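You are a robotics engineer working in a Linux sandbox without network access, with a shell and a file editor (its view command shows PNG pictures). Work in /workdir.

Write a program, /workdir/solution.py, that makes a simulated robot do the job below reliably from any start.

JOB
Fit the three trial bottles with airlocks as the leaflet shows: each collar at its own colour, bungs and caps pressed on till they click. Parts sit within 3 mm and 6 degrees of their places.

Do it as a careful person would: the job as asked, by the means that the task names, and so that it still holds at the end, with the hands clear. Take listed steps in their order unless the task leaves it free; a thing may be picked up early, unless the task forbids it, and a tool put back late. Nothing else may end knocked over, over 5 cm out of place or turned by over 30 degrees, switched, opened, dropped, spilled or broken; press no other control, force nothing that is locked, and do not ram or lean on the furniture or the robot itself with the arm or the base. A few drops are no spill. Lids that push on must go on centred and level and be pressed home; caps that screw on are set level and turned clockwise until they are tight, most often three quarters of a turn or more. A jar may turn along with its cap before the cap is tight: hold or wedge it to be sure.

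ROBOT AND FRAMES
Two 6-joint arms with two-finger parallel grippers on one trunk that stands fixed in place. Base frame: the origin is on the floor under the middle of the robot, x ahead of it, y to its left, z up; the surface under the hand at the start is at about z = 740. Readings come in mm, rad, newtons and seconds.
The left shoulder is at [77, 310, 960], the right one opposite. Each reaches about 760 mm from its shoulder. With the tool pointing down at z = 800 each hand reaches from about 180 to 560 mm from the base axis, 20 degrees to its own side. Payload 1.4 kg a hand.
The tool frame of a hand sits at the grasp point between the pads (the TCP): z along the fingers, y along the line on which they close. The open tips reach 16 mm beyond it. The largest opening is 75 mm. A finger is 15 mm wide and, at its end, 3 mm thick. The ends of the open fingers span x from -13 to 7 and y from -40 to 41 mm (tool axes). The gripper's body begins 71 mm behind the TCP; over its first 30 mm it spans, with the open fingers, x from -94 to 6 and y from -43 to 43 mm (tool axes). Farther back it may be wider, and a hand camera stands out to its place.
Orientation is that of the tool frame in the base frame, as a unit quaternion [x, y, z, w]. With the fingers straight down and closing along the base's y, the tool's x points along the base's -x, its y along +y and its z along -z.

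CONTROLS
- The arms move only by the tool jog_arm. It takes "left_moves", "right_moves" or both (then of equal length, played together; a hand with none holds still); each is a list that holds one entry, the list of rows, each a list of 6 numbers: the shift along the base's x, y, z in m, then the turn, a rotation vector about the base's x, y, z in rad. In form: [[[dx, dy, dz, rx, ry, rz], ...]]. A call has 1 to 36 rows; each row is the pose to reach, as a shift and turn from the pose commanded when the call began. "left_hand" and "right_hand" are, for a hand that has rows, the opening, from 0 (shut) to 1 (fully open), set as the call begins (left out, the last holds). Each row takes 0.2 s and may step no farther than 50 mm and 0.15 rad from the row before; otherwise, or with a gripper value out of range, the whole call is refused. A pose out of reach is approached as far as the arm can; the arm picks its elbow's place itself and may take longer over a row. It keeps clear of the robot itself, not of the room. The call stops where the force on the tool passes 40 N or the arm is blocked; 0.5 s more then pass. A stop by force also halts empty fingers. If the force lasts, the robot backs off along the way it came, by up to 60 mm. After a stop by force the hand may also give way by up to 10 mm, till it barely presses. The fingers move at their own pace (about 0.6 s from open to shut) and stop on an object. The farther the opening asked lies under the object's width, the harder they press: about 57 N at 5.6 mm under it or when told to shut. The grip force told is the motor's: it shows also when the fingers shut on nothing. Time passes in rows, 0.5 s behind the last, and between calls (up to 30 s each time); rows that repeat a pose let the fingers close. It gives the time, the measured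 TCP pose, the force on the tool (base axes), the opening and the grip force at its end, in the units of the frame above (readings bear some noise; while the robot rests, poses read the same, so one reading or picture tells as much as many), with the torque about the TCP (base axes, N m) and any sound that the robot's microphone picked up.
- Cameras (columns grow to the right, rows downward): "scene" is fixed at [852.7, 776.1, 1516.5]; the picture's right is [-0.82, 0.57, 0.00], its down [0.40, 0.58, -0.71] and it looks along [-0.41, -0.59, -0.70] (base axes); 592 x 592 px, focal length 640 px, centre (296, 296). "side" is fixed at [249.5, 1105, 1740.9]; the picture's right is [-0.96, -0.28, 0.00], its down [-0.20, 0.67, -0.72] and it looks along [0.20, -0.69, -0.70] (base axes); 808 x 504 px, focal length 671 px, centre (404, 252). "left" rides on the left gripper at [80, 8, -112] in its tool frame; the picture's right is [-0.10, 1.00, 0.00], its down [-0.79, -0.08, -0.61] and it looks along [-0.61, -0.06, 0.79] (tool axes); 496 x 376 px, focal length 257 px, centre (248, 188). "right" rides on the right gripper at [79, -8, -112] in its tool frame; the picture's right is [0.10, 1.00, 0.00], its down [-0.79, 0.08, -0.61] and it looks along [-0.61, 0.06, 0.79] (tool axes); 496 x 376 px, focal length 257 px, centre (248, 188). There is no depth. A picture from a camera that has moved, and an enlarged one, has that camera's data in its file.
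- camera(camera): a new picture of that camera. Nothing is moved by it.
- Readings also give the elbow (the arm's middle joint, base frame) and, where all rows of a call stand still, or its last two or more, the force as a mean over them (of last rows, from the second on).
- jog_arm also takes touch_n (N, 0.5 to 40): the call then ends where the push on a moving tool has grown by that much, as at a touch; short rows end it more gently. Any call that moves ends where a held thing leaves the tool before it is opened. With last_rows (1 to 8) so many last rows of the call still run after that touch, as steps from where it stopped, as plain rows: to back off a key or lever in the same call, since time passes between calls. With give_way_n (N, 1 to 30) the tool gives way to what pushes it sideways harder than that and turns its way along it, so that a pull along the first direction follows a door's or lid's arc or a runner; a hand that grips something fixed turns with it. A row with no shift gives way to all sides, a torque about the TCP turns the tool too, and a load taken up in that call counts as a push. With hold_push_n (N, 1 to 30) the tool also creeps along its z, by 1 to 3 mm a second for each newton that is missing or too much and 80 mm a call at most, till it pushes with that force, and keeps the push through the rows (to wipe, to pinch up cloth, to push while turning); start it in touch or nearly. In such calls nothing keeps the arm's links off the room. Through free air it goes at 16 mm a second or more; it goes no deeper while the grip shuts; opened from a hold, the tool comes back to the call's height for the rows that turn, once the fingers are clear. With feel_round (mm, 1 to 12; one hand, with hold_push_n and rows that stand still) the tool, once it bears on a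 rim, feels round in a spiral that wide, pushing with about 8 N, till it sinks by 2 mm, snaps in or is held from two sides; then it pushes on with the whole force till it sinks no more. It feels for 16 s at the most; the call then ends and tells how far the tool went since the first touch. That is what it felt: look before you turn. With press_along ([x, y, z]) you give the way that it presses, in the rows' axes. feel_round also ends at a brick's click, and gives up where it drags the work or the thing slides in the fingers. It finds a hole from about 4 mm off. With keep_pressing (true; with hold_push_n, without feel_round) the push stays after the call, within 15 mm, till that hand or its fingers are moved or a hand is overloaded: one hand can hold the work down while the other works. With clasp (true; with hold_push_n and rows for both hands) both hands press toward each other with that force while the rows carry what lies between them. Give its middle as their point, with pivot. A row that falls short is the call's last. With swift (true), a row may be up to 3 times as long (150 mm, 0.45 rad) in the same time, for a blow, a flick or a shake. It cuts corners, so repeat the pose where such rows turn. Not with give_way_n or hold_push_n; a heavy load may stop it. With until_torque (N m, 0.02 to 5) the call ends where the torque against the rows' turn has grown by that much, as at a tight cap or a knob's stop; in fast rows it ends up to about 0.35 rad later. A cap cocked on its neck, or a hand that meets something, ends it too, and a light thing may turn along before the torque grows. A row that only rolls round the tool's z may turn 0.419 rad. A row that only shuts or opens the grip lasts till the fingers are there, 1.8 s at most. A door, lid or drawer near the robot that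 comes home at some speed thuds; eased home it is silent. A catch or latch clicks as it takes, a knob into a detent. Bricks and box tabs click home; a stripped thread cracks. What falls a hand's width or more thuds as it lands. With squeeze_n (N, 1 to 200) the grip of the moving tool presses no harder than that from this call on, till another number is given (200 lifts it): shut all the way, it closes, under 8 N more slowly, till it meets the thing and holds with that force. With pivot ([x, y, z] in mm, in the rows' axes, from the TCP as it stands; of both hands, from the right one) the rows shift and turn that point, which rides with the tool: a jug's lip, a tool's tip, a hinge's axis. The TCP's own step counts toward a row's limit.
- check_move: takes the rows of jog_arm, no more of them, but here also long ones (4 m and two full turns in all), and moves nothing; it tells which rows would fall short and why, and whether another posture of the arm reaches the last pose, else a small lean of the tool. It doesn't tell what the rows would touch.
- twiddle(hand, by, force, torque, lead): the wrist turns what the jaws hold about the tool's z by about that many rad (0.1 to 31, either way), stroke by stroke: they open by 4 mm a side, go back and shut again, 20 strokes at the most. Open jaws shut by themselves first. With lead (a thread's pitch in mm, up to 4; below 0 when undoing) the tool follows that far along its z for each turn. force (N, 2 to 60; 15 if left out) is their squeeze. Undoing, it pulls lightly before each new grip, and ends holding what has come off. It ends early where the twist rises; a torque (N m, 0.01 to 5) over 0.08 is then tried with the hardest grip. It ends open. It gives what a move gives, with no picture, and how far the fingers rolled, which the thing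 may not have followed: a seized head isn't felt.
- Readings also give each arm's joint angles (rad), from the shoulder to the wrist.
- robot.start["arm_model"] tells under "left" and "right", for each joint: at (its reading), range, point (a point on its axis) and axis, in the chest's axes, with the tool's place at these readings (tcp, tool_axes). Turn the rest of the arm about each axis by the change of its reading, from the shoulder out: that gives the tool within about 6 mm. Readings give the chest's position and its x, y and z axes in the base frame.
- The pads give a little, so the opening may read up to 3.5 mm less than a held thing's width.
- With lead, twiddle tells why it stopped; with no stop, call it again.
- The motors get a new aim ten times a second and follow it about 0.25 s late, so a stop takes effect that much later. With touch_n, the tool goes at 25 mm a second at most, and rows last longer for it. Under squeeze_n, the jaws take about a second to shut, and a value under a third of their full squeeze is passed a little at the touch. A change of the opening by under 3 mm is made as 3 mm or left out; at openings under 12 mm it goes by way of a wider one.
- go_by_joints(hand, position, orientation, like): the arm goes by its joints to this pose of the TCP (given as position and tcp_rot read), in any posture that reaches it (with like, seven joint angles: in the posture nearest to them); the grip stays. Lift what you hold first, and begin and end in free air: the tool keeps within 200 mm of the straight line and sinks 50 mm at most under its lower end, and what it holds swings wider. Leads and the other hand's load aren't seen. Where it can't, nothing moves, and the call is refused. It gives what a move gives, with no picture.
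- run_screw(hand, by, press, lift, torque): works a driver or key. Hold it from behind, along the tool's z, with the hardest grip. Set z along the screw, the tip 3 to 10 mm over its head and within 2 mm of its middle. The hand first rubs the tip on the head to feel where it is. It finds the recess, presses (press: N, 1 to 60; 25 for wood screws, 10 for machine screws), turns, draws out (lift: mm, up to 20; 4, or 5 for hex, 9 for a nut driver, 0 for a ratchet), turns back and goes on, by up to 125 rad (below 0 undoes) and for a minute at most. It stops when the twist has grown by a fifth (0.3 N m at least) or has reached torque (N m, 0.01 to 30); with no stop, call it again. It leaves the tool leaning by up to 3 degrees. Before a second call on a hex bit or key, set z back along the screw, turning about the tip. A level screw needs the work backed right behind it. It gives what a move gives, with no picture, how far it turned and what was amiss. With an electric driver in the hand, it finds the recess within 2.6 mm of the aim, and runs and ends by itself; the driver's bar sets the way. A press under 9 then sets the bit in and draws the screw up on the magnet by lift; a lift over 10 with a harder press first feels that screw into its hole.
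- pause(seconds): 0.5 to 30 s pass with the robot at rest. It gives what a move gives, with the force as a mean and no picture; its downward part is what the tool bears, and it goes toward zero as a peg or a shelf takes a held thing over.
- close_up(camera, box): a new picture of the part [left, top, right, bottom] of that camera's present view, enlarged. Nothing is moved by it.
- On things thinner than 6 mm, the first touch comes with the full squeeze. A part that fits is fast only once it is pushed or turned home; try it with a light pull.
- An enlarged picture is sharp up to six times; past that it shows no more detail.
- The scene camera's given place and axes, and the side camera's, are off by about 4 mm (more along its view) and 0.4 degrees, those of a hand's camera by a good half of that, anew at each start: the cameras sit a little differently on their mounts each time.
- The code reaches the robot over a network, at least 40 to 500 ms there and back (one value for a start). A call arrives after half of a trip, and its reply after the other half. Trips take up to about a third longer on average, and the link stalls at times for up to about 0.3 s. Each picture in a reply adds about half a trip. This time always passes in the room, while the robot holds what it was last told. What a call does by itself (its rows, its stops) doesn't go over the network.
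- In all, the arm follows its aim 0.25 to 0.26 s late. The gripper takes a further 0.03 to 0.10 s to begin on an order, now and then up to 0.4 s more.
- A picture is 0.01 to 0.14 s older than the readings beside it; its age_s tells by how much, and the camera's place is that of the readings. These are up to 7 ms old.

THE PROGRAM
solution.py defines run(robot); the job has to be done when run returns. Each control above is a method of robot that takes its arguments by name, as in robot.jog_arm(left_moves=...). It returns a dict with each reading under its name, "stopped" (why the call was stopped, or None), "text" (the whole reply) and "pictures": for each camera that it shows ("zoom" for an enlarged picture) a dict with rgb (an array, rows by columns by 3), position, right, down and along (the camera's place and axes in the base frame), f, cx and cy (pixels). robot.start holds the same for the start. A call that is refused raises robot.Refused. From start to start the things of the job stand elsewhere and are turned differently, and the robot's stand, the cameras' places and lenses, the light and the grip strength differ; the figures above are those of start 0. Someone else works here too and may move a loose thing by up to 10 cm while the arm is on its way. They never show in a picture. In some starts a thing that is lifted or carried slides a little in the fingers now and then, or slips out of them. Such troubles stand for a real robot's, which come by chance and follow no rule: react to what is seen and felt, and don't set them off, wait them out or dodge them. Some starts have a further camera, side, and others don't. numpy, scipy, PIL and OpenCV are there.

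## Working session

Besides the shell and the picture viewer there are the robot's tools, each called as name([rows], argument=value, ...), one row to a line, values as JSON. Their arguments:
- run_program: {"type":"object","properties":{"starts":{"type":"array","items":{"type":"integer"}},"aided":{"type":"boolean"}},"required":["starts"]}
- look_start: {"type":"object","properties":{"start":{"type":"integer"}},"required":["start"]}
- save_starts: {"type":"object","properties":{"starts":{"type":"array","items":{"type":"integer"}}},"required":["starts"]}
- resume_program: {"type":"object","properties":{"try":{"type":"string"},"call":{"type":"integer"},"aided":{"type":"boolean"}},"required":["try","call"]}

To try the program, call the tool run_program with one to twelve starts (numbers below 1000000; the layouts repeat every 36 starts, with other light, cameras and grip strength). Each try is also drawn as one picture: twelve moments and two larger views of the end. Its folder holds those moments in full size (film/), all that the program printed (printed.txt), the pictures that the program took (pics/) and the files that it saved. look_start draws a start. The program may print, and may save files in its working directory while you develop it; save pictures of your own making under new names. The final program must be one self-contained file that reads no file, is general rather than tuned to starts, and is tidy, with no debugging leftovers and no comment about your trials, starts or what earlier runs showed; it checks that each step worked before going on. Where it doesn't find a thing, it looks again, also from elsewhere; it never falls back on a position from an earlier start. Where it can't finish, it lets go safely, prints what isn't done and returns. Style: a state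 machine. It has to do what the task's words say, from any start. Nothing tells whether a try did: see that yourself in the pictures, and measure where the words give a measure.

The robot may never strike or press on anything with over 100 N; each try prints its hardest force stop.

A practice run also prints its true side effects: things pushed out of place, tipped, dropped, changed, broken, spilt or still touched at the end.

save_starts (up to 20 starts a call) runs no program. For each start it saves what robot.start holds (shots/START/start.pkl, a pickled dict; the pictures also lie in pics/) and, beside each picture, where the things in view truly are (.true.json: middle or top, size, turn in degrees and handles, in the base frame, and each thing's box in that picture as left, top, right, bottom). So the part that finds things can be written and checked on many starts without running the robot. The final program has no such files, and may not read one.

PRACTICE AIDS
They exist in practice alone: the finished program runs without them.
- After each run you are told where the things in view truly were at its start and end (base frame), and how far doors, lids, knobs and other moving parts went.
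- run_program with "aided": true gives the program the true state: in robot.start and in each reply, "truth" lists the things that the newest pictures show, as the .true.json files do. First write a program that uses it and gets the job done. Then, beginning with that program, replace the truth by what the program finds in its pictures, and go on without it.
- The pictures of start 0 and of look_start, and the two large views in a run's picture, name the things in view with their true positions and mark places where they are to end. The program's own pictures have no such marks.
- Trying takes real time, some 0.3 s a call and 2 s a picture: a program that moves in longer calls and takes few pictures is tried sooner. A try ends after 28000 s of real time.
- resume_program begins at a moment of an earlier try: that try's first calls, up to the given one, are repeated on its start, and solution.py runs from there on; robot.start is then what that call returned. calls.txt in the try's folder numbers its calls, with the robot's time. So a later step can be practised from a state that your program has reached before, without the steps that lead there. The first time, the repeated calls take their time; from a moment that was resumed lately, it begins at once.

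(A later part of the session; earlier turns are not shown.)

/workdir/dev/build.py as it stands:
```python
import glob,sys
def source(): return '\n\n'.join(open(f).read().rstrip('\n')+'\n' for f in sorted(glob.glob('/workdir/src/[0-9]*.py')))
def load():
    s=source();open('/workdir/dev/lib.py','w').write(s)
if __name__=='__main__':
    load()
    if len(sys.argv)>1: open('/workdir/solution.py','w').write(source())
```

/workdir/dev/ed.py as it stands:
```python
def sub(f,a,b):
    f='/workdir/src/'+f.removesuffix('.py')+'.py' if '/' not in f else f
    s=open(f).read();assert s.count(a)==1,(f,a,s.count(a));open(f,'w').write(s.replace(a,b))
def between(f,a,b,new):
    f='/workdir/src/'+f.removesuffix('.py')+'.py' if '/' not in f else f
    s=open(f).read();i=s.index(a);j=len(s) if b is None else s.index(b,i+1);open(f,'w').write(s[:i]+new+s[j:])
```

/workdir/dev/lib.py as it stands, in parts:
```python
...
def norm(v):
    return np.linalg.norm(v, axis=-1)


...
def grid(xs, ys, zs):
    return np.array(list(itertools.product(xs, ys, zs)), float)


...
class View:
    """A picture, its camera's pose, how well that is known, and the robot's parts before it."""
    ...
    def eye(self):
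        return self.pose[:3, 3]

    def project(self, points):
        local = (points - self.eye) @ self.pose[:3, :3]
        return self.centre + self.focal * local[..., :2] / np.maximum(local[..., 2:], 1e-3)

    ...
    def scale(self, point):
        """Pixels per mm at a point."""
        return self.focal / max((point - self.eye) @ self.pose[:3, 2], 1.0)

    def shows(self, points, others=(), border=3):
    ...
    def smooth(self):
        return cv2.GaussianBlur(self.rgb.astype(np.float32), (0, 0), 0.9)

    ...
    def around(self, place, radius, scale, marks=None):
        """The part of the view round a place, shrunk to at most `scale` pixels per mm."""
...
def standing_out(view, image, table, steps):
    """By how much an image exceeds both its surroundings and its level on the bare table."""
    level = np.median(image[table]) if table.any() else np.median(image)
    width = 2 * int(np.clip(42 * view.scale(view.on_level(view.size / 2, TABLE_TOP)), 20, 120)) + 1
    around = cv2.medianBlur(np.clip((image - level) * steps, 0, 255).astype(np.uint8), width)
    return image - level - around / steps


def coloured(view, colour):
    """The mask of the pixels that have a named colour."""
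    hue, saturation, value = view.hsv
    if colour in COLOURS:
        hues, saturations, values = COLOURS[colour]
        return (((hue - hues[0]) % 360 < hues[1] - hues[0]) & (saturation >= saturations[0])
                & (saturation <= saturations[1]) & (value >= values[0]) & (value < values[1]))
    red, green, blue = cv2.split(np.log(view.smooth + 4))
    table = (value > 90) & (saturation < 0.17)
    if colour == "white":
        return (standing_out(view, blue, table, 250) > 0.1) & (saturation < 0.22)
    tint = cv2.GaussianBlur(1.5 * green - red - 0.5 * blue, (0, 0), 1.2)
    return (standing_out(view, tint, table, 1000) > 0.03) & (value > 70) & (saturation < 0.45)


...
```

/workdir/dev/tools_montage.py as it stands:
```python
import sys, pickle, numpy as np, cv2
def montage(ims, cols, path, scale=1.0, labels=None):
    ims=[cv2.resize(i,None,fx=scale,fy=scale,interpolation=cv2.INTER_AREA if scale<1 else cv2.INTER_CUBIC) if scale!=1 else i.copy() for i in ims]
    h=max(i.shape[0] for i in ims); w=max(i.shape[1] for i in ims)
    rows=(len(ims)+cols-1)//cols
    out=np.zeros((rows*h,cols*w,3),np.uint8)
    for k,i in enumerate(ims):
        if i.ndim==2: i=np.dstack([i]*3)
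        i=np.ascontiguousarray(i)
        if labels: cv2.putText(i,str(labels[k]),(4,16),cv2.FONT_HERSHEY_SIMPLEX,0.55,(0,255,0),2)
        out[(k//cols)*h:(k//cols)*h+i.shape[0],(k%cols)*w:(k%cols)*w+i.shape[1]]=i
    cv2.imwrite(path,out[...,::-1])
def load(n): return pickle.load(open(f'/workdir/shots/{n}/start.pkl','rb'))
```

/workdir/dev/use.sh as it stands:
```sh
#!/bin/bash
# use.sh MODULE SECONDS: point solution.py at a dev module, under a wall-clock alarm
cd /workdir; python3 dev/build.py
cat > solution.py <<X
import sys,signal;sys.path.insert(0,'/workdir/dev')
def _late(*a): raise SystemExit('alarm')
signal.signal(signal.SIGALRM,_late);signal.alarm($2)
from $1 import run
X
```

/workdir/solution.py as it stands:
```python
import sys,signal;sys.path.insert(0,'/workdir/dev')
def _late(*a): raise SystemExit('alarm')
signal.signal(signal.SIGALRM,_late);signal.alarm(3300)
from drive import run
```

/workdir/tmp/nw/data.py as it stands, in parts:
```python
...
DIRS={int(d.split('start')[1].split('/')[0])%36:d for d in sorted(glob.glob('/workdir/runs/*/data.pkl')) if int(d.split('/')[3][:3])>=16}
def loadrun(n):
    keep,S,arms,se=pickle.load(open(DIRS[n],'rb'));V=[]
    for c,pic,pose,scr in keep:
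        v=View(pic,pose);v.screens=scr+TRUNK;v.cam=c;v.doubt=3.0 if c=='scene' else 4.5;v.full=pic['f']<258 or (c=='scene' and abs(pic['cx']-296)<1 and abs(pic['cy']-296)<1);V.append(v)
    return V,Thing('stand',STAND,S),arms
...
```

View /workdir/tmp/m.jpg

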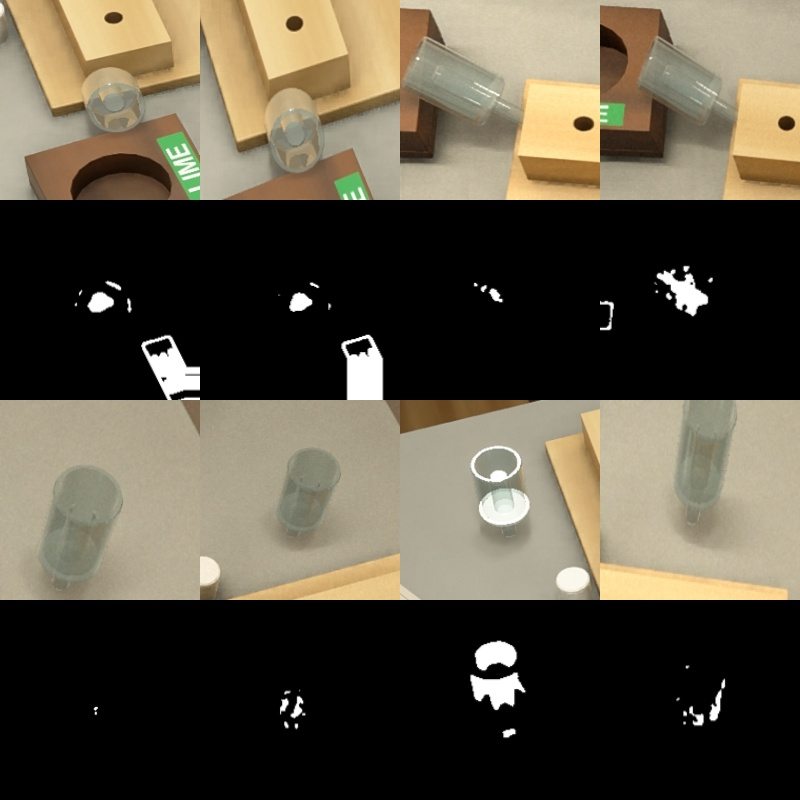

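```bash
cd /workdir/dev; cat > t_y.py <<'X'
from drive import *
from tools_montage import montage
D=pickle.load(open('/workdir/runs/047_start90/data.pkl','rb'))
V=[View(p,pose) for nm,p,pose,scr in D[0]]
ims=[]
def tint(view):
    hue, saturation, value = view.hsv
    red, green, blue = cv2.split(np.log(view.smooth + 4))
    table = (value > 90) & (saturation < 0.17)
    t = cv2.GaussianBlur(1.5 * green - red - 0.5 * blue, (0, 0), 1.2)
    return t,standing_out(view, t, table, 1000),table
for P in ([508,13,765],[582,-161,771]):
    P=np.array(P,float);vs=sorted([v for v in V if v.shows(P[None],border=25)[0]],key=lambda v:-v.scale(P))[:4]
    for v in vs:
        t,s,table=tint(v);u=v.project(P);x,y=u.astype(int);r=int(8*v.scale(P))
        print('%.1f'%v.scale(P),'table share %.2f'%table.mean(),'level %.3f'%np.median(t[table]),'body t %.3f s %.3f'%(np.median(t[y-r:y+r,x-r:x+r]),np.median(s[y-r:y+r,x-r:x+r])),v.rgb[y,x],'noise %.4f'%(1.48*np.median(abs(s[table]-np.median(s[table])))),np.median(v.rgb[table],0))
        im=np.clip(128+s*2500,0,255).astype('uint8');ims.append(cv2.resize(np.dstack([im]*3),(330,250)))
montage(ims,4,'/workdir/tmp/m.jpg',1)
X
python3 t_y.py
```

```text
1.7 table share 0.41 level 0.026 body t 0.056 s 0.029 [144 147 131] noise 0.0092 [185. 181. 162.]
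1.7 table share 0.29 level 0.031 body t 0.053 s 0.022 [142 145 130] noise 0.0036 [171. 167. 148.]
1.6 table share 0.05 level 0.071 body t 0.085 s 0.014 [147 152 135] noise 0.0262 [153. 153. 133.]
1.6 table share 0.04 level 0.053 body t 0.088 s 0.035 [135 142 124] noise 0.0423 [167. 163. 142.]
1.9 table share 0.03 level 0.081 body t 0.093 s 0.012 [121 126 106] noise 0.0133 [138. 139. 120.]
1.7 table share 0.03 level 0.074 body t 0.092 s 0.018 [118 121 104] noise 0.0256 [135. 135. 116.]
1.7 table share 0.41 level 0.026 body t 0.075 s 0.046 [227 237 225] noise 0.0092 [185. 181. 162.]
1.5 table share 0.05 level 0.071 body t 0.088 s 0.018 [132 130 107] noise 0.0262 [153. 153. 133.]
```

View /workdir/tmp/m.jpg

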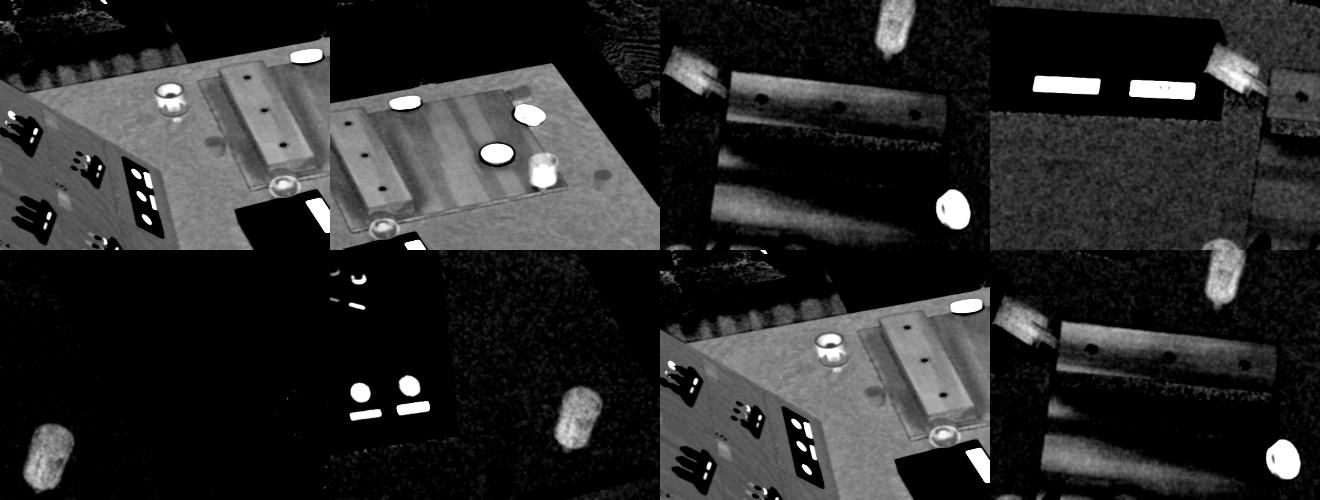

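```bash
cd /workdir/dev; cat > t_y.py <<'X'
from drive import *
import glob
R=[]
for f in sorted(glob.glob('/workdir/runs/0[34]*/data.pkl')):
    D=pickle.load(open(f,'rb'));S=collections=None
    G={'s':[],'l':[],'r':[]}
    hands=[x for x in D[0] if x[0]=='hand']
    for nm,p,pose,scr in D[0]:
        v=View(p,pose);k='s' if nm=='scene' else 'l' if v.eye[1]>150 else 'r'
        P=grid(np.arange(250,700,10),np.arange(-380,680,10),[740.]);u=v.project(P)[v.shows(P)].astype(int)
        if len(u): G[k].append(v.smooth[u[:,1],u[:,0]])
    o=[]
    for k,g in G.items():
        if not g: continue
        g=np.vstack(g);g=g[g.max(1)>70];c=np.log(g[:,[0,2]]+1)-np.log(g[:,1:2]+1);H,xe,ye=np.histogram2d(*c.T,bins=np.arange(-.4,.4,.02));H=cv2.GaussianBlur(H,(0,0),.8)
        i,j=np.unravel_index(H.argmax(),H.shape);m=np.median(g[norm(c-[xe[i]+.01,ye[j]+.01])<.04],0);R.append((f.split('/')[3],k,1-m.min()/m.max(),*m))
R=list({(r[0][4:],r[1]):r for r in R}.values())
R.sort(key=lambda r:-r[2]);print(len(R))
for r in R[:14]: print(r[0],r[1],'%.2f'%r[2],np.array(r[3:]))
R.sort(key=lambda r:r[3]/r[5])
for r in R[:4]: print(r[0],r[1],'%.2f'%r[2],np.array(r[3:]))
R.sort(key=lambda r:max(r[3:]))
for r in R[:4]+R[-3:]: print(r[0],r[1],'%.2f'%r[2],np.array(r[3:]))
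X
python3 t_y.py; grep -n "hsv\|coloured" ../src/*.py | grep -v "^../src/50"
```

```text
177
031_start25 r 0.21 [181.7 164.4 144.4]
031_start9 l 0.20 [175.3 163.9 139.5]
040_start46 l 0.19 [187.4 174.2 152.5]
041_start62 r 0.18 [158.6 146.9 130. ]
041_start62 s 0.18 [183.5 170.8 150.5]
042_start19 l 0.18 [209.4 190.5 171.9]
047_start90 r 0.18 [195.8 186.  160.8]
046_start45 r 0.17 [202.2 194.  167.8]
039_start38 l 0.17 [185.3 173.5 154.4]
031_start9 s 0.16 [169.3 161.3 141.4]
040_start46 s 0.16 [204.5 194.5 172.5]
045_start115 r 0.16 [170.8 161.1 144.2]
040_start46 r 0.15 [178.6 171.7 151.1]
031_start25 l 0.15 [188.1 179.2 159.4]
039_start36 s 0.09 [180.5 193.2 198.2]
037_start64 l 0.06 [167.9 179.6 176.6]
046_start44 s 0.04 [147.6 151.3 154.2]
039_start36 l 0.03 [193.2 196.7 199.3]
046_start44 r 0.01 [140.9 141.5 140.1]
038_start68 l 0.06 [141.7 141.2 133.4]
041_start58 s 0.07 [146.1 146.8 136.2]
040_start52 r 0.14 [148.8 142.  128.7]
038_start63 l 0.06 [219.9 221.5 207.3]
044_start79 l 0.11 [222.5 217.6 198. ]
046_start139 s 0.07 [226.3 220.4 210.9]
../src/30_vision.py:90:    def hsv(self):
```

```bash
cd /workdir; sed -n 1,305p src/30_vision.py
```

```text
# ---------------------------------------------------------------------------------------------
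# Pictures, and fitting solids to their edges
# ---------------------------------------------------------------------------------------------

def camera_pose(picture):
    axes = np.array([picture["right"], picture["down"], picture["along"]], float).T
    return shift(picture["position"]) @ turn(Rotation.from_matrix(axes).as_rotvec())


def sample(image, pixels):
    """Values of an image at pixel positions of any shape; zero outside it."""
    flat = (pixels.reshape(-1, 2) - 0.5).astype(np.float32)
    grid = np.pad(flat, ((0, 256 - len(flat) % 256), (0, 0))).reshape(-1, 256, 2)
    values = cv2.remap(image, grid, None, cv2.INTER_LINEAR)
    return values.reshape((-1,) + image.shape[2:])[:len(flat)].reshape(
        pixels.shape[:-1] + image.shape[2:])


class View:
    """A picture, its camera's pose, how well that is known, and the robot's parts before it."""

    def __init__(self, picture, pose):
        self.rgb, self.focal = picture["rgb"], picture["f"]
        self.centre = np.array([picture["cx"], picture["cy"]], float)
        self.size = np.array(self.rgb.shape[1::-1])
        self.picture, self.pose = picture, pose
        self.doubt, self.screens, self.marks = 1.0, [], None

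    @property
    def eye(self):
        return self.pose[:3, 3]

    def project(self, points):
        local = (points - self.eye) @ self.pose[:3, :3]
        return self.centre + self.focal * local[..., :2] / np.maximum(local[..., 2:], 1e-3)

    def ray(self, pixels):
        local = (np.asarray(pixels, float) - self.centre) / self.focal
        return unit(local @ self.pose[:3, :2].T + self.pose[:3, 2])

    def on_level(self, pixels, height):
        ray = self.ray(pixels)
        return self.eye + ray * (height - self.eye[2]) / np.minimum(ray[..., 2:], -1e-3)

    def scale(self, point):
        """Pixels per mm at a point."""
        return self.focal / max((point - self.eye) @ self.pose[:3, 2], 1.0)

    def shows(self, points, others=(), border=3):
        pixels = self.project(points)
        shown = ((pixels > border) & (pixels < self.size - border)).all(-1)
        shown &= (points - self.eye) @ self.pose[:3, 2] > 0
        for thing in itertools.chain(self.screens, others):
            towards = thing.place - self.eye
            if (norm(np.cross(unit(points - self.eye), towards)) < thing.shape.bound).any():
                shown &= ~thing.hides(points, self.eye)
        return shown

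    def outline(self, thing, step, others=()):
        """A thing's visible edges: their points, pixels, normals, and weights that are less where they crowd."""
        points, tangents = thing.edges(self.eye, step)
        shown = self.shows(points, others)
        points, pixels = points[shown], self.project(points[shown])
        along = unit(self.project(points + 0.1 * tangents[shown]) - pixels)
        crowding = KDTree(pixels).query_ball_point(pixels, 1.3 * step * self.scale(thing.place), return_length=True)
        return points, pixels, along[:, ::-1] * [-1, 1], 3 / np.maximum(crowding, 3)

    @cached_property
    def smooth(self):
        return cv2.GaussianBlur(self.rgb.astype(np.float32), (0, 0), 0.9)

    @cached_property
    def tensor(self):
        """Colour gradient as (cos, sin) of its doubled angle times its square, and the square."""
        dx, dy = (cv2.Sobel(self.smooth, cv2.CV_32F, k, 1 - k, scale=1 / 8) for k in (1, 0))
        return np.dstack([(dx * dx - dy * dy).sum(2), 2 * (dx * dy).sum(2),
                          (dx * dx + dy * dy).sum(2)])

    @cached_property
    def faint(self):
        """The squared gradient at which an edge begins to stand out from the grain."""
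        return max(8 * float(np.percentile(self.tensor[::3, ::3, 2], 35)), 3.0)

    @cached_property
    def directions(self):
        """Edge direction as a doubled angle, of length 1 on clear edges and 0 on blank ground."""
        return self.tensor[..., :2] / (self.tensor[..., 2:] + self.faint)

    @cached_property
    def hsv(self):
        """Hue in degrees, saturation from 0 to 1, and value, each as an image."""
        return cv2.split(cv2.cvtColor(self.smooth, cv2.COLOR_RGB2HSV))

    @cached_property
    def tint(self):
        """How far each pixel's colour leans to that of the clear plastic, whatever its brightness."""
        return np.clip(np.log(self.smooth + 25) @ np.float32([-1, 1.5, -0.5]), -0.06, 0.17)

    def contrast(self, thing, slides, others=()):
        """How much more tinted a translucent thing is than what is beside it (-1 to 1), when slid by pixels."""
        inside, outside = apply(thing.pose, thing.shape.flanks(apply(inverse(thing.pose), self.eye)))
        shown = self.shows(inside, others) & self.shows(outside, others)
        inside, outside = (sample(self.tint, self.project(points[shown]) + slides[:, None])
                           for points in (inside, outside))
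        return np.clip((inside - outside) / 0.08, -1, 1).sum(1) / (shown.sum() + 5)

    def around(self, place, radius, scale, marks=None):
        """The part of the view round a place, shrunk to at most `scale` pixels per mm."""
        middle, half = self.project(place), 1.15 * radius * self.scale(place)
        low = np.clip(middle - half, 0, self.size - 16).astype(int)
        high = np.clip(middle + half, low + 16, self.size).astype(int)
        factor = min(scale / self.scale(place), 1.0)

        def cut(image):
            return cv2.resize(image[low[1]:high[1], low[0]:high[0]], None, fx=factor, fy=factor,
                              interpolation=cv2.INTER_AREA)

        cx, cy = (self.centre - low) * factor
        part = View({"rgb": cut(self.rgb), "f": self.focal * factor, "cx": cx, "cy": cy}, self.pose)
        part.doubt, part.screens, part.faint = self.doubt, self.screens, self.faint
        part.marks = None if marks is None else cut(marks.astype(np.float32))
        return part

    def agreement(self, thing, slides, others=(), even=False):
        """How well a thing's outline, and its fill with any marks, agree when slid by pixels.

        With `even`, edges of a rare direction weigh more, and a short outline counts for less.
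        """
        _, pixels, normals, weights = self.outline(thing, 3 * thing.shape.step, others)
        found = sample(self.directions, pixels + slides[:, None]).reshape(len(slides), -1)
        wanted, few = doubled(normals), 15 if even else 5
        weights = evened(even * wanted, weights, few)
        scores = found @ (wanted * weights[:, None]).ravel().astype(np.float32) / (weights.sum() + few)
        if thing.shape in (BODY, STEM):
            scores += 0.4 * self.contrast(thing, slides, others)
        if self.marks is not None:
            fill = self.project(apply(thing.pose, thing.shape.fill))
            scores += 0.4 * sample(self.marks, fill + slides[:, None]).mean(1)
        return scores

    def slide(self, thing, radius, others=()):
        """The thing slid across the line of sight to where it agrees best, and scored."""
        scale = self.scale(thing.place)
        slides = square(int(radius * scale))
        scores = self.agreement(thing, slides, others)
        moved = shift(self.pose[:3, :2] @ slides[scores.argmax()] / scale) @ thing.pose
        return Thing(thing.kind, thing.shape, moved, float(scores.max()))

    def find_edges(self, pixels, normals, reach):
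        """How far along each normal the likeliest edge lies, and how clear it is (0 to 1)."""
        steps = np.linspace(-reach - 1, reach + 1, 4 * int(min(reach, 10)) + 9)
        tensor = sample(self.tensor, pixels[:, None] + steps[:, None] * normals[:, None])
        across = (tensor[..., :2] * doubled(normals)[:, None]).sum(2)
        strength = np.maximum(across + tensor[..., 2], 0) ** 0.5
        clear = np.clip(across / (tensor[..., 2] + self.faint), 0, 1)
        left, middle, right = strength[:, :-2], strength[:, 1:-1], strength[:, 2:]
        merit = ((middle > left) & (middle >= right)) * clear[:, 1:-1] * middle ** 0.3
        merit = merit * np.exp(-(steps[1:-1] / reach) ** 2)
        best = (np.arange(len(pixels)), merit.argmax(1))
        bend = np.minimum(left[best] - 2 * middle[best] + right[best], -1e-6)
        fine = np.clip((left[best] - right[best]) / (2 * bend), -1, 1) * (steps[1] - steps[0])
        return steps[1:-1][best[1]] + fine, clear[:, 1:-1][best] * (merit[best] > 0)


def square(half):
    steps = np.arange(-half, half + 1)
    return np.stack(np.meshgrid(steps, steps), -1).reshape(-1, 2)


def doubled(normals):
    return np.stack([normals[..., 0] ** 2 - normals[..., 1] ** 2,
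                     2 * normals[..., 0] * normals[..., 1]], -1)


def evened(directions, weights, few):
    """The weights of edge points, raised for rare directions (doubled angles) and lowered for common ones."""
    return weights / (1 + directions @ (weights @ directions) / (weights.sum() + few))


@dataclass
class Fit:
    """A fitted thing, the share of its visible edges that were found (a body's tint counts too), and their length."""
    thing: Thing
    match: float
    seen: float
    covariance: np.ndarray


def edge_equations(thing, view, middle, slack, reach, others):
    """One equation for each edge point, in the thing's twist and the picture's slide, swell and roll."""
    points, pixels, normals, weights = view.outline(thing, thing.shape.step, others)
    scale, outward = view.scale(middle), pixels - view.project(middle)
    modes = np.stack([0 * outward + [scale, 0], 0 * outward + [0, scale], outward, outward[:, ::-1] * [-1, 1]], 1)
    sliding, pixels = (modes * normals[:, None]).sum(2), pixels + slack @ modes
    window, noise = max(reach * scale, 1.5), max(0.5, 0.15 * scale)
    gaps, clear = view.find_edges(pixels, normals, window)
    depth, sight = (points - view.eye) @ view.pose[:3, 2], ((pixels - view.centre) * normals).sum(1)
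    push = np.c_[normals * view.focal, -sight] @ view.pose[:3, :3].T / depth[:, None]
    slopes = np.c_[push, np.cross(points - thing.place, push), sliding]
    widths = np.full(len(points), max(0.4 * window / noise, 1.2))
    return slopes / noise, gaps / noise, clear, widths, evened(doubled(normals), weights, 25)


def leeway(shifts, turns, frame=np.eye(4)):
    """A prior on a twist: how far a thing may shift and turn, along and about a frame's axes."""
    axes = frame[:3, :3]
    return block_diag(*(axes / np.square(spread) @ axes.T for spread in (shifts, turns)))


def first_slack(things, view, others):
    """The slide (mm) within a view's doubt that best lays the things on their edges; no swell or roll."""
    if view.doubt < 1.5:
        return np.zeros(4)
    bound = max(norm(thing.place - things[0].place) + thing.shape.bound for thing in things)
    most = (2 + (len(things) > 1)) * view.doubt
    coarse = view.around(things[0].place, bound + most, np.clip(60 / things[0].shape.bound, 0.6, 1.8))
    scale = coarse.scale(things[0].place)
    slides = square(int(most * scale))
    scores = np.mean([coarse.agreement(thing, slides, others) for thing in things], axis=0)
    return np.r_[slides[np.argmax(scores - 0.02 * (norm(slides) / scale / view.doubt) ** 2)] / scale, 0, 0]


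def fit_together(things, leeways, views, reaches, others=()):
    """Move things till their edges lie on those in the pictures; returns a Fit for each.

    reaches: how far to look for edges (mm), round by round. Each picture may slide by its doubt
    and swell and roll a little, for all things alike, so that their relative places come out better than
    the cameras' poses are known.
    """
    anchors, count = things, 6 * len(things)
    doubts = [view.doubt * np.array([1, 1, 0.002, 0.002]) + [0, 0, 0.003, 0] for view in views]
    prior = block_diag(*leeways, np.diag(np.ravel(doubts) ** -2))
    slack = np.array([first_slack(things, view, others) for view in views])
    for reach in reaches:
        equations = []
        for (i, thing), (k, view) in itertools.product(enumerate(things), enumerate(views)):
            screens = list(others) + things[:i] + things[i + 1:]
            slopes, *rest = edge_equations(thing, view, anchors[0].place, slack[k], reach, screens)
            rows = np.zeros((len(slopes), len(prior)))
            rows[:, np.r_[6 * i:6 * i + 6, count + 4 * k:count + 4 * k + 4]] = slopes
            equations.append((rows, *rest, np.full(len(rows), i)))
        rows, gaps, weights, widths, shares, owners = map(np.concatenate, zip(*equations))
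        state = np.concatenate([twist_between(anchor.pose, thing.pose)
                                for anchor, thing in zip(anchors, things)] + [slack.ravel()])
        change = np.zeros(len(prior))
        for _ in range(4):
            trust = weights / (1 + ((gaps - rows @ change) / widths) ** 2) ** 2
            hessian = rows.T @ (rows * trust[:, None]) / 4 + prior
            change = np.linalg.solve(hessian, rows.T @ (trust * gaps) / 4 - prior @ state)
        things = [thing.at(nudge(thing.pose, change[6 * i:6 * i + 6])) for i, thing in enumerate(things)]
        slack = slack + change[count:].reshape(-1, 4)
    found, covariance = np.sqrt(weights) * (abs(gaps - rows @ change) < 1.5), np.linalg.inv(hessian)
    fits = []
    for i, thing in enumerate(things):
        own, block = owners == i, slice(6 * i, 6 * i + 6)
        match = found[own] @ shares[own] / max(shares[own].sum(), 1)
        if thing.shape is BODY:
            screens = list(others) + things[:i] + things[i + 1:]
            match += 0.35 * np.mean([view.contrast(thing, slide[None] * view.scale(thing.place), screens) - 0.3
                                     for view, slide in zip(views, slack[:, :2])])
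        fits.append(Fit(thing, match, own.sum() * thing.shape.step, covariance[block, block]))
    return fits


def fit(thing, prior, views, reaches, others=()):
    return fit_together([thing], [prior], views, reaches, others)[0]


def best_fit(guesses, views, radius, prior, reaches, others=(), count=4):
    """Slide each guess over the first view, fit the likeliest to all, and return the best."""
    coarse = views[0].around(guesses[0].place, guesses[0].shape.bound + 1.5 * radius, 0.7)
    slid = sorted((coarse.slide(guess, radius, others) for guess in guesses), key=lambda thing: -thing.score)
    return max((fit(thing, prior, views, reaches, others) for thing in slid[:count]),
               key=lambda seen: seen.match)


def best_shift(thing, shifts, views, others=()):
    """The thing shifted by the one of these vectors that most views bear out, and scored."""
    scores = np.zeros(len(shifts))
    for view in views:
        slack = square(int(round(view.doubt * view.scale(thing.place) * 0.7)))
        slides = view.project(thing.place + shifts)[:, None] - view.project(thing.place) + slack
        scores += view.agreement(thing, slides.reshape(-1, 2), others).reshape(len(shifts), -1).max(1)
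    return Thing(thing.kind, thing.shape, shift(shifts[scores.argmax()]) @ thing.pose, scores.max())


def best_offsets(anchor, thing, ways, spread, views, others, count=1):
    """Those of these shifts of a thing against an anchor that the views together bear out best, well apart."""
    middle = max(anchor.place, thing.place, key=lambda place: place[2]) - 25 * UP
    scores = -0.02 * (norm(ways) / spread) ** 2
    for view in views:
        coarse = view.around(middle, 90, 1.6)
        scale, slides = coarse.scale(middle), coarse.project(middle + ways) - coarse.project(middle)
        slack, half = int(3 * view.doubt * scale), int(abs(slides).max()) + 1
        on_anchor = coarse.agreement(anchor, square(slack), [*others, thing], even=True)
        on_anchor -= 0.012 * (norm(square(slack)) / scale / view.doubt) ** 2
        on_thing = coarse.agreement(thing, square(slack + half), [*others, anchor], even=True)
        windows = sliding_window_view(on_thing.reshape(2 * (slack + half) + 1, -1), (2 * slack + 1,) * 2)
        both = (windows + on_anchor.reshape(windows.shape[2:])).max((2, 3))
        scores += sample(both, slides + half + 0.5)
    chosen, least = [], scores.max() - 0.2
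    while len(chosen) < count and scores.max() > least:
        chosen.append(ways[scores.argmax()])
        scores[norm(ways - chosen[-1]) < 5.5] = -np.inf
    return chosen
```

```bash
cd /workdir/dev; cat > e.py <<'X'
from ed import *
sub('50_finding','''    table = (value > 90) & (saturation < 0.17)
''','''    grey = np.clip(np.percentile(np.where(value > 90, saturation, 1), 15) + 0.05, 0.17, 0.27)
    table = (value > 90) & (saturation < grey)
''')
sub('50_finding','(saturation < 0.22)','(saturation < grey + 0.05)')
X
python3 e.py; python3 build.py; rm -f ../tmp/furn18.pkl; python3 t_parts.py 18; cat > t_y.py <<'X'
from drive import *
from tools_montage import montage
D=pickle.load(open('/workdir/runs/047_start90/data.pkl','rb'))
V=[View(p,pose) for nm,p,pose,scr in D[0]]
ims=[]
for P in ([414,340,738],):
    P=np.array(P,float);vs=sorted([v for v in V if v.shows(P[None],border=25)[0]],key=lambda v:-v.scale(P))[:5]
    for v in vs:
        w=v.around(P,65,2.)
        ims.append(cv2.resize(w.rgb,(200,200)))
montage(ims,5,'/workdir/tmp/m.jpg',1)
X
python3 t_y.py
```

```text
18 70.4s [31] 18
   bott 0.53; bott 0.59; bott 0.56; red  0.65; yell 0.61; gree 0.62; bell 0.63; bung 0.57 ?[362. 371. 762.] 1; bell 0.54; bell 0.62; bung 0.52; bung 0.58; body 0.37; body 0.41; body 0.35; cap 0.70 ?[ 410. -229.  754.] 30; cap 0.72; cap 0.61 ?[ 279. -156.  753.] 22
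```

View /workdir/tmp/m.jpg

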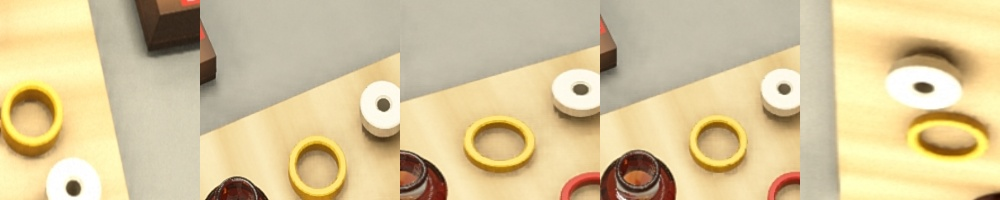

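```bash
cd /workdir/dev; cat > e.py <<'X'
from ed import *
sub('50_finding','& (value > 70) & (saturation < 0.45)','& (value > 70) & (value < 250) & (saturation < 0.45)')
X
python3 e.py; python3 build.py; rm -f ../tmp/furn*.pkl; (timeout 1500 python3 t_parts.py 18 9 1 10 12 21 25 3 31 4 5 2 16 26 > ../tmp/p0.txt 2>&1 &) ; (timeout 1500 python3 t_parts.py 19 7 35 28 14 0 6 11 13 15 17 22 33 34 > ../tmp/p1.txt 2>&1 &); sleep 575
```

```text
(no output)
```

```bash
cd /workdir/dev; for i in $(seq 56); do pgrep -f t_parts.py >/dev/null || break; sleep 10; done; cat ../tmp/p0.txt ../tmp/p1.txt | python3 -c "
import sys,re
for l in sys.stdin:
    if l.startswith('   ') and 'MISSED' not in l:
        it=l.strip().split('; ');print('    ',[x for x in it if x.startswith('body')],[x for x in it if not x.startswith('body') and float(x.split()[1])<.47])
    else: print(l.rstrip(),end=' ')
"
```

```text
18 58.0s [24] 18      ['body 0.37', 'body 0.41', 'body 0.35'] []
9 56.5s [24] 18      ['body 0.38', 'body 0.34', 'body 0.39'] ['bott 0.46', 'bott 0.43']
1 41.2s [21] 18      ['body 0.47 ![ 6. -3.  0.] 66/67', 'body 0.40 ![ 7. -2.  0.] 1/0', 'body 0.43'] []
10 50.7s [25] 18      ['body 0.39', 'body 0.44', 'body 0.35'] []
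12 59.1s [27] 18      ['body 0.39', 'body 0.46', 'body 0.35'] []
21 40.4s [21] 18      ['body 0.39', 'body 0.35', 'body 0.35'] []
25 61.1s [25] 18      ['body 0.50', 'body 0.34', 'body 0.42'] []
3 45.8s [22] 18      ['body 0.43', 'body 0.40', 'body 0.42'] []
31 52.1s [23] 18      ['body 0.39', 'body 0.37', 'body 0.32 ![-7.  3.  0.] 0/0'] []
4 45.3s [22] 18      ['body 0.34', 'body 0.45', 'body 0.35'] ['bott 0.46']
5 42.0s [23] 18      ['body 0.37', 'body 0.33', 'body 0.43'] []
2 55.9s [26] 18      ['body 0.43', 'body 0.40', 'body 0.43'] []
16 49.0s [25] 18      ['body 0.45', 'body 0.37', 'body 0.36'] []
26 56.5s [25] 18      ['body 0.45', 'body 0.44', 'body 0.44'] []
19 57.2s [25] 18      ['body 0.41', 'body 0.55', 'body 0.39'] []
7 43.5s [21] 18      ['body 0.39', 'body 0.41', 'body 0.37'] []
35 60.8s [26] 18      ['body 0.39', 'body 0.49', 'body 0.36'] []
28 45.7s [24] 18      ['body 0.38', 'body 0.29', 'body 0.32'] []
14 48.9s [23] 18      ['body 0.41', 'body 0.39', 'body 0.34'] []
0 125.6s [43] 18      ['body 0.52', 'body 0.43', 'body 0.49'] ['bung 0.44']
6 45.9s [22] 18      ['body 0.36', 'body 0.45', 'body 0.36'] []
11 48.6s [23] 18      ['body 0.38', 'body 0.37', 'body 0.34'] []
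13 46.3s [24] 18      ['body 0.35', 'body 0.36', 'body 0.30'] []
15 43.6s [23] 18      ['body 0.38', 'body 0.39', 'body 0.38'] []
17 42.5s [23] 18      ['body 0.39', 'body 0.44', 'body 0.35'] []
22 35.6s [21] 18      ['body 0.38', 'body 0.39 ![-7. -4.  0.] 1/0', 'body 0.31 ![-7.  1.  0.] 0/0'] []
   MISSED [('bell', array([ 353.17, -193.7 ,  753.  ]), 0)] 33 107.1s [44] 18      ['body 0.41 ![-3. -7.  0.] 0/0', 'body 0.46', 'body 0.52 ![-4. -7.  0.] 0/0'] ['bott 0.44', 'bung 0.40']
34 83.9s [43] 18      ['body 0.40', 'body 0.37', 'body 0.35'] ['bell 0.46']
```

```bash
cd /workdir/dev; grep -A1 "^33 \|^0 \|^34 " ../tmp/p1.txt | cut -c1-400; cat > t_y.py <<'X'
from data import *
from tools_montage import montage
ims=[]
for n,P in ((33,[353,-194,753]),):
    V,S,_=loadrun(n);print(DIRS[n]);P=np.array(P,float)
    vs=sorted([v for v in V if v.shows(P[None],border=15)[0]],key=lambda v:-v.scale(P))[:5]
    for v in vs: ims.append(cv2.resize(v.around(P,55,2.).rgb,(200,200)))
    for v in vs:
        u=v.project(P);r=int(63*v.scale(P));m=cv2.getRectSubPix(coloured(v,'white').astype('uint8')*255,(2*r,2*r),(float(u[0]),float(u[1])))
        ims.append(cv2.resize(np.dstack([m]*3),(200,200)))
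montage(ims,len(vs),'/workdir/tmp/m.jpg',1)
X
python3 t_y.py; grep -m1 found ../runs/*start33/out.txt ../runs/*start69/out.txt ../runs/*start141/out.txt | tr ';' '\n' | grep "found\|bell\|bung"
```

```text
0 125.6s [43] 18
   bott 0.60; bott 0.61; bott 0.58; red  0.62; yell 0.64; gree 0.60; bung 0.52 ?[442. 364. 762.] 0; bell 0.67; bell 0.72; bell 0.61; bung 0.53; body 0.52; body 0.43; body 0.49; cap 0.68 ?[ 415. -214.  755.] 0; cap 0.69; cap 0.49 ?[ 364. -118.  755.] 27; bung 0.44
--
33 107.1s [44] 18
   bott 0.58; bott 0.48; bott 0.44; red  0.68; yell 0.68; gree 0.61; bung 0.56; bell 0.65; bell 0.67; bell 0.58; bung 0.61 ?[196. 368. 752.] 0; body 0.41 ![-3. -7.  0.] 0/0; body 0.46; body 0.52 ![-4. -7.  0.] 0/0; cap 0.68; cap 0.67 ?[ 316. -176.  753.] 26; cap 0.69 ?[ 305. -102.  755.] 0; bung 0.40
34 83.9s [43] 18
   bott 0.47; bott 0.52; bott 0.50; red  0.59; yell 0.62; gree 0.68; bung 0.57 ?[353. 386. 763.] 0; bung 0.57; bell 0.61; bung 0.56; bell 0.53; body 0.40; body 0.37; body 0.35; cap 0.73 ?[ 393. -130.  755.] 0; cap 0.68; cap 0.67 ?[ 319. -115.  745.] 0; bell 0.46
/workdir/runs/046_start141/data.pkl
../runs/038_start69/out.txt:    found 31 bottle [380 593 800] t0 0.57
 bell [ 433 -190  753] t1 0.71
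 bung [228 456 762] t0 0.59
 bell [490  14 762] t0 0.66
 bell [201 -22 753] t0 0.60
 bung [177 531 754] t62 0.49
 bung [193 363 752] t0 0.61
../runs/046_start141/out.txt:    found 31 bottle [383 595 800] t0 0.54
 bung [230 459 762] t0 0.57
 bell [ 430 -188  753] t0 0.65
 bell [489  16 762] t0 0.67
 bell [200 -18 753] t0 0.58
 bung [196 367 752] t0 0.62
 bung [180 535 754] t63 0.41
```

View /workdir/tmp/m.jpg

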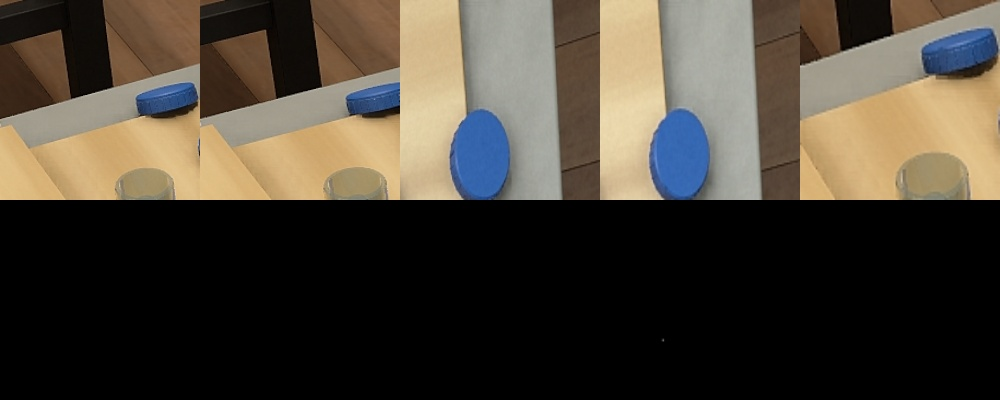

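```bash
cd /workdir; python3 - <<'X'
import glob,collections
L=collections.defaultdict(list)
for d in sorted(glob.glob('runs/0[34]*')):
    r=int(d[5:8]);s=int(d.split('start')[1].split('_')[0])
    if r>=38: L[s%36].append(r)
print(sorted((max(L[k],default=0),k) for k in range(36)))
X
dev/use.sh drive 3300
```

```text
[(0, 6), (0, 12), (0, 24), (0, 25), (38, 27), (38, 29), (38, 30), (38, 32), (38, 34), (39, 4), (39, 5), (40, 10), (41, 17), (41, 20), (41, 22), (41, 23), (43, 0), (43, 19), (43, 28), (43, 35), (45, 7), (45, 11), (45, 13), (45, 14), (45, 15), (46, 3), (46, 8), (46, 21), (46, 31), (46, 33), (47, 1), (47, 2), (47, 9), (47, 16), (47, 18), (47, 26)]
```

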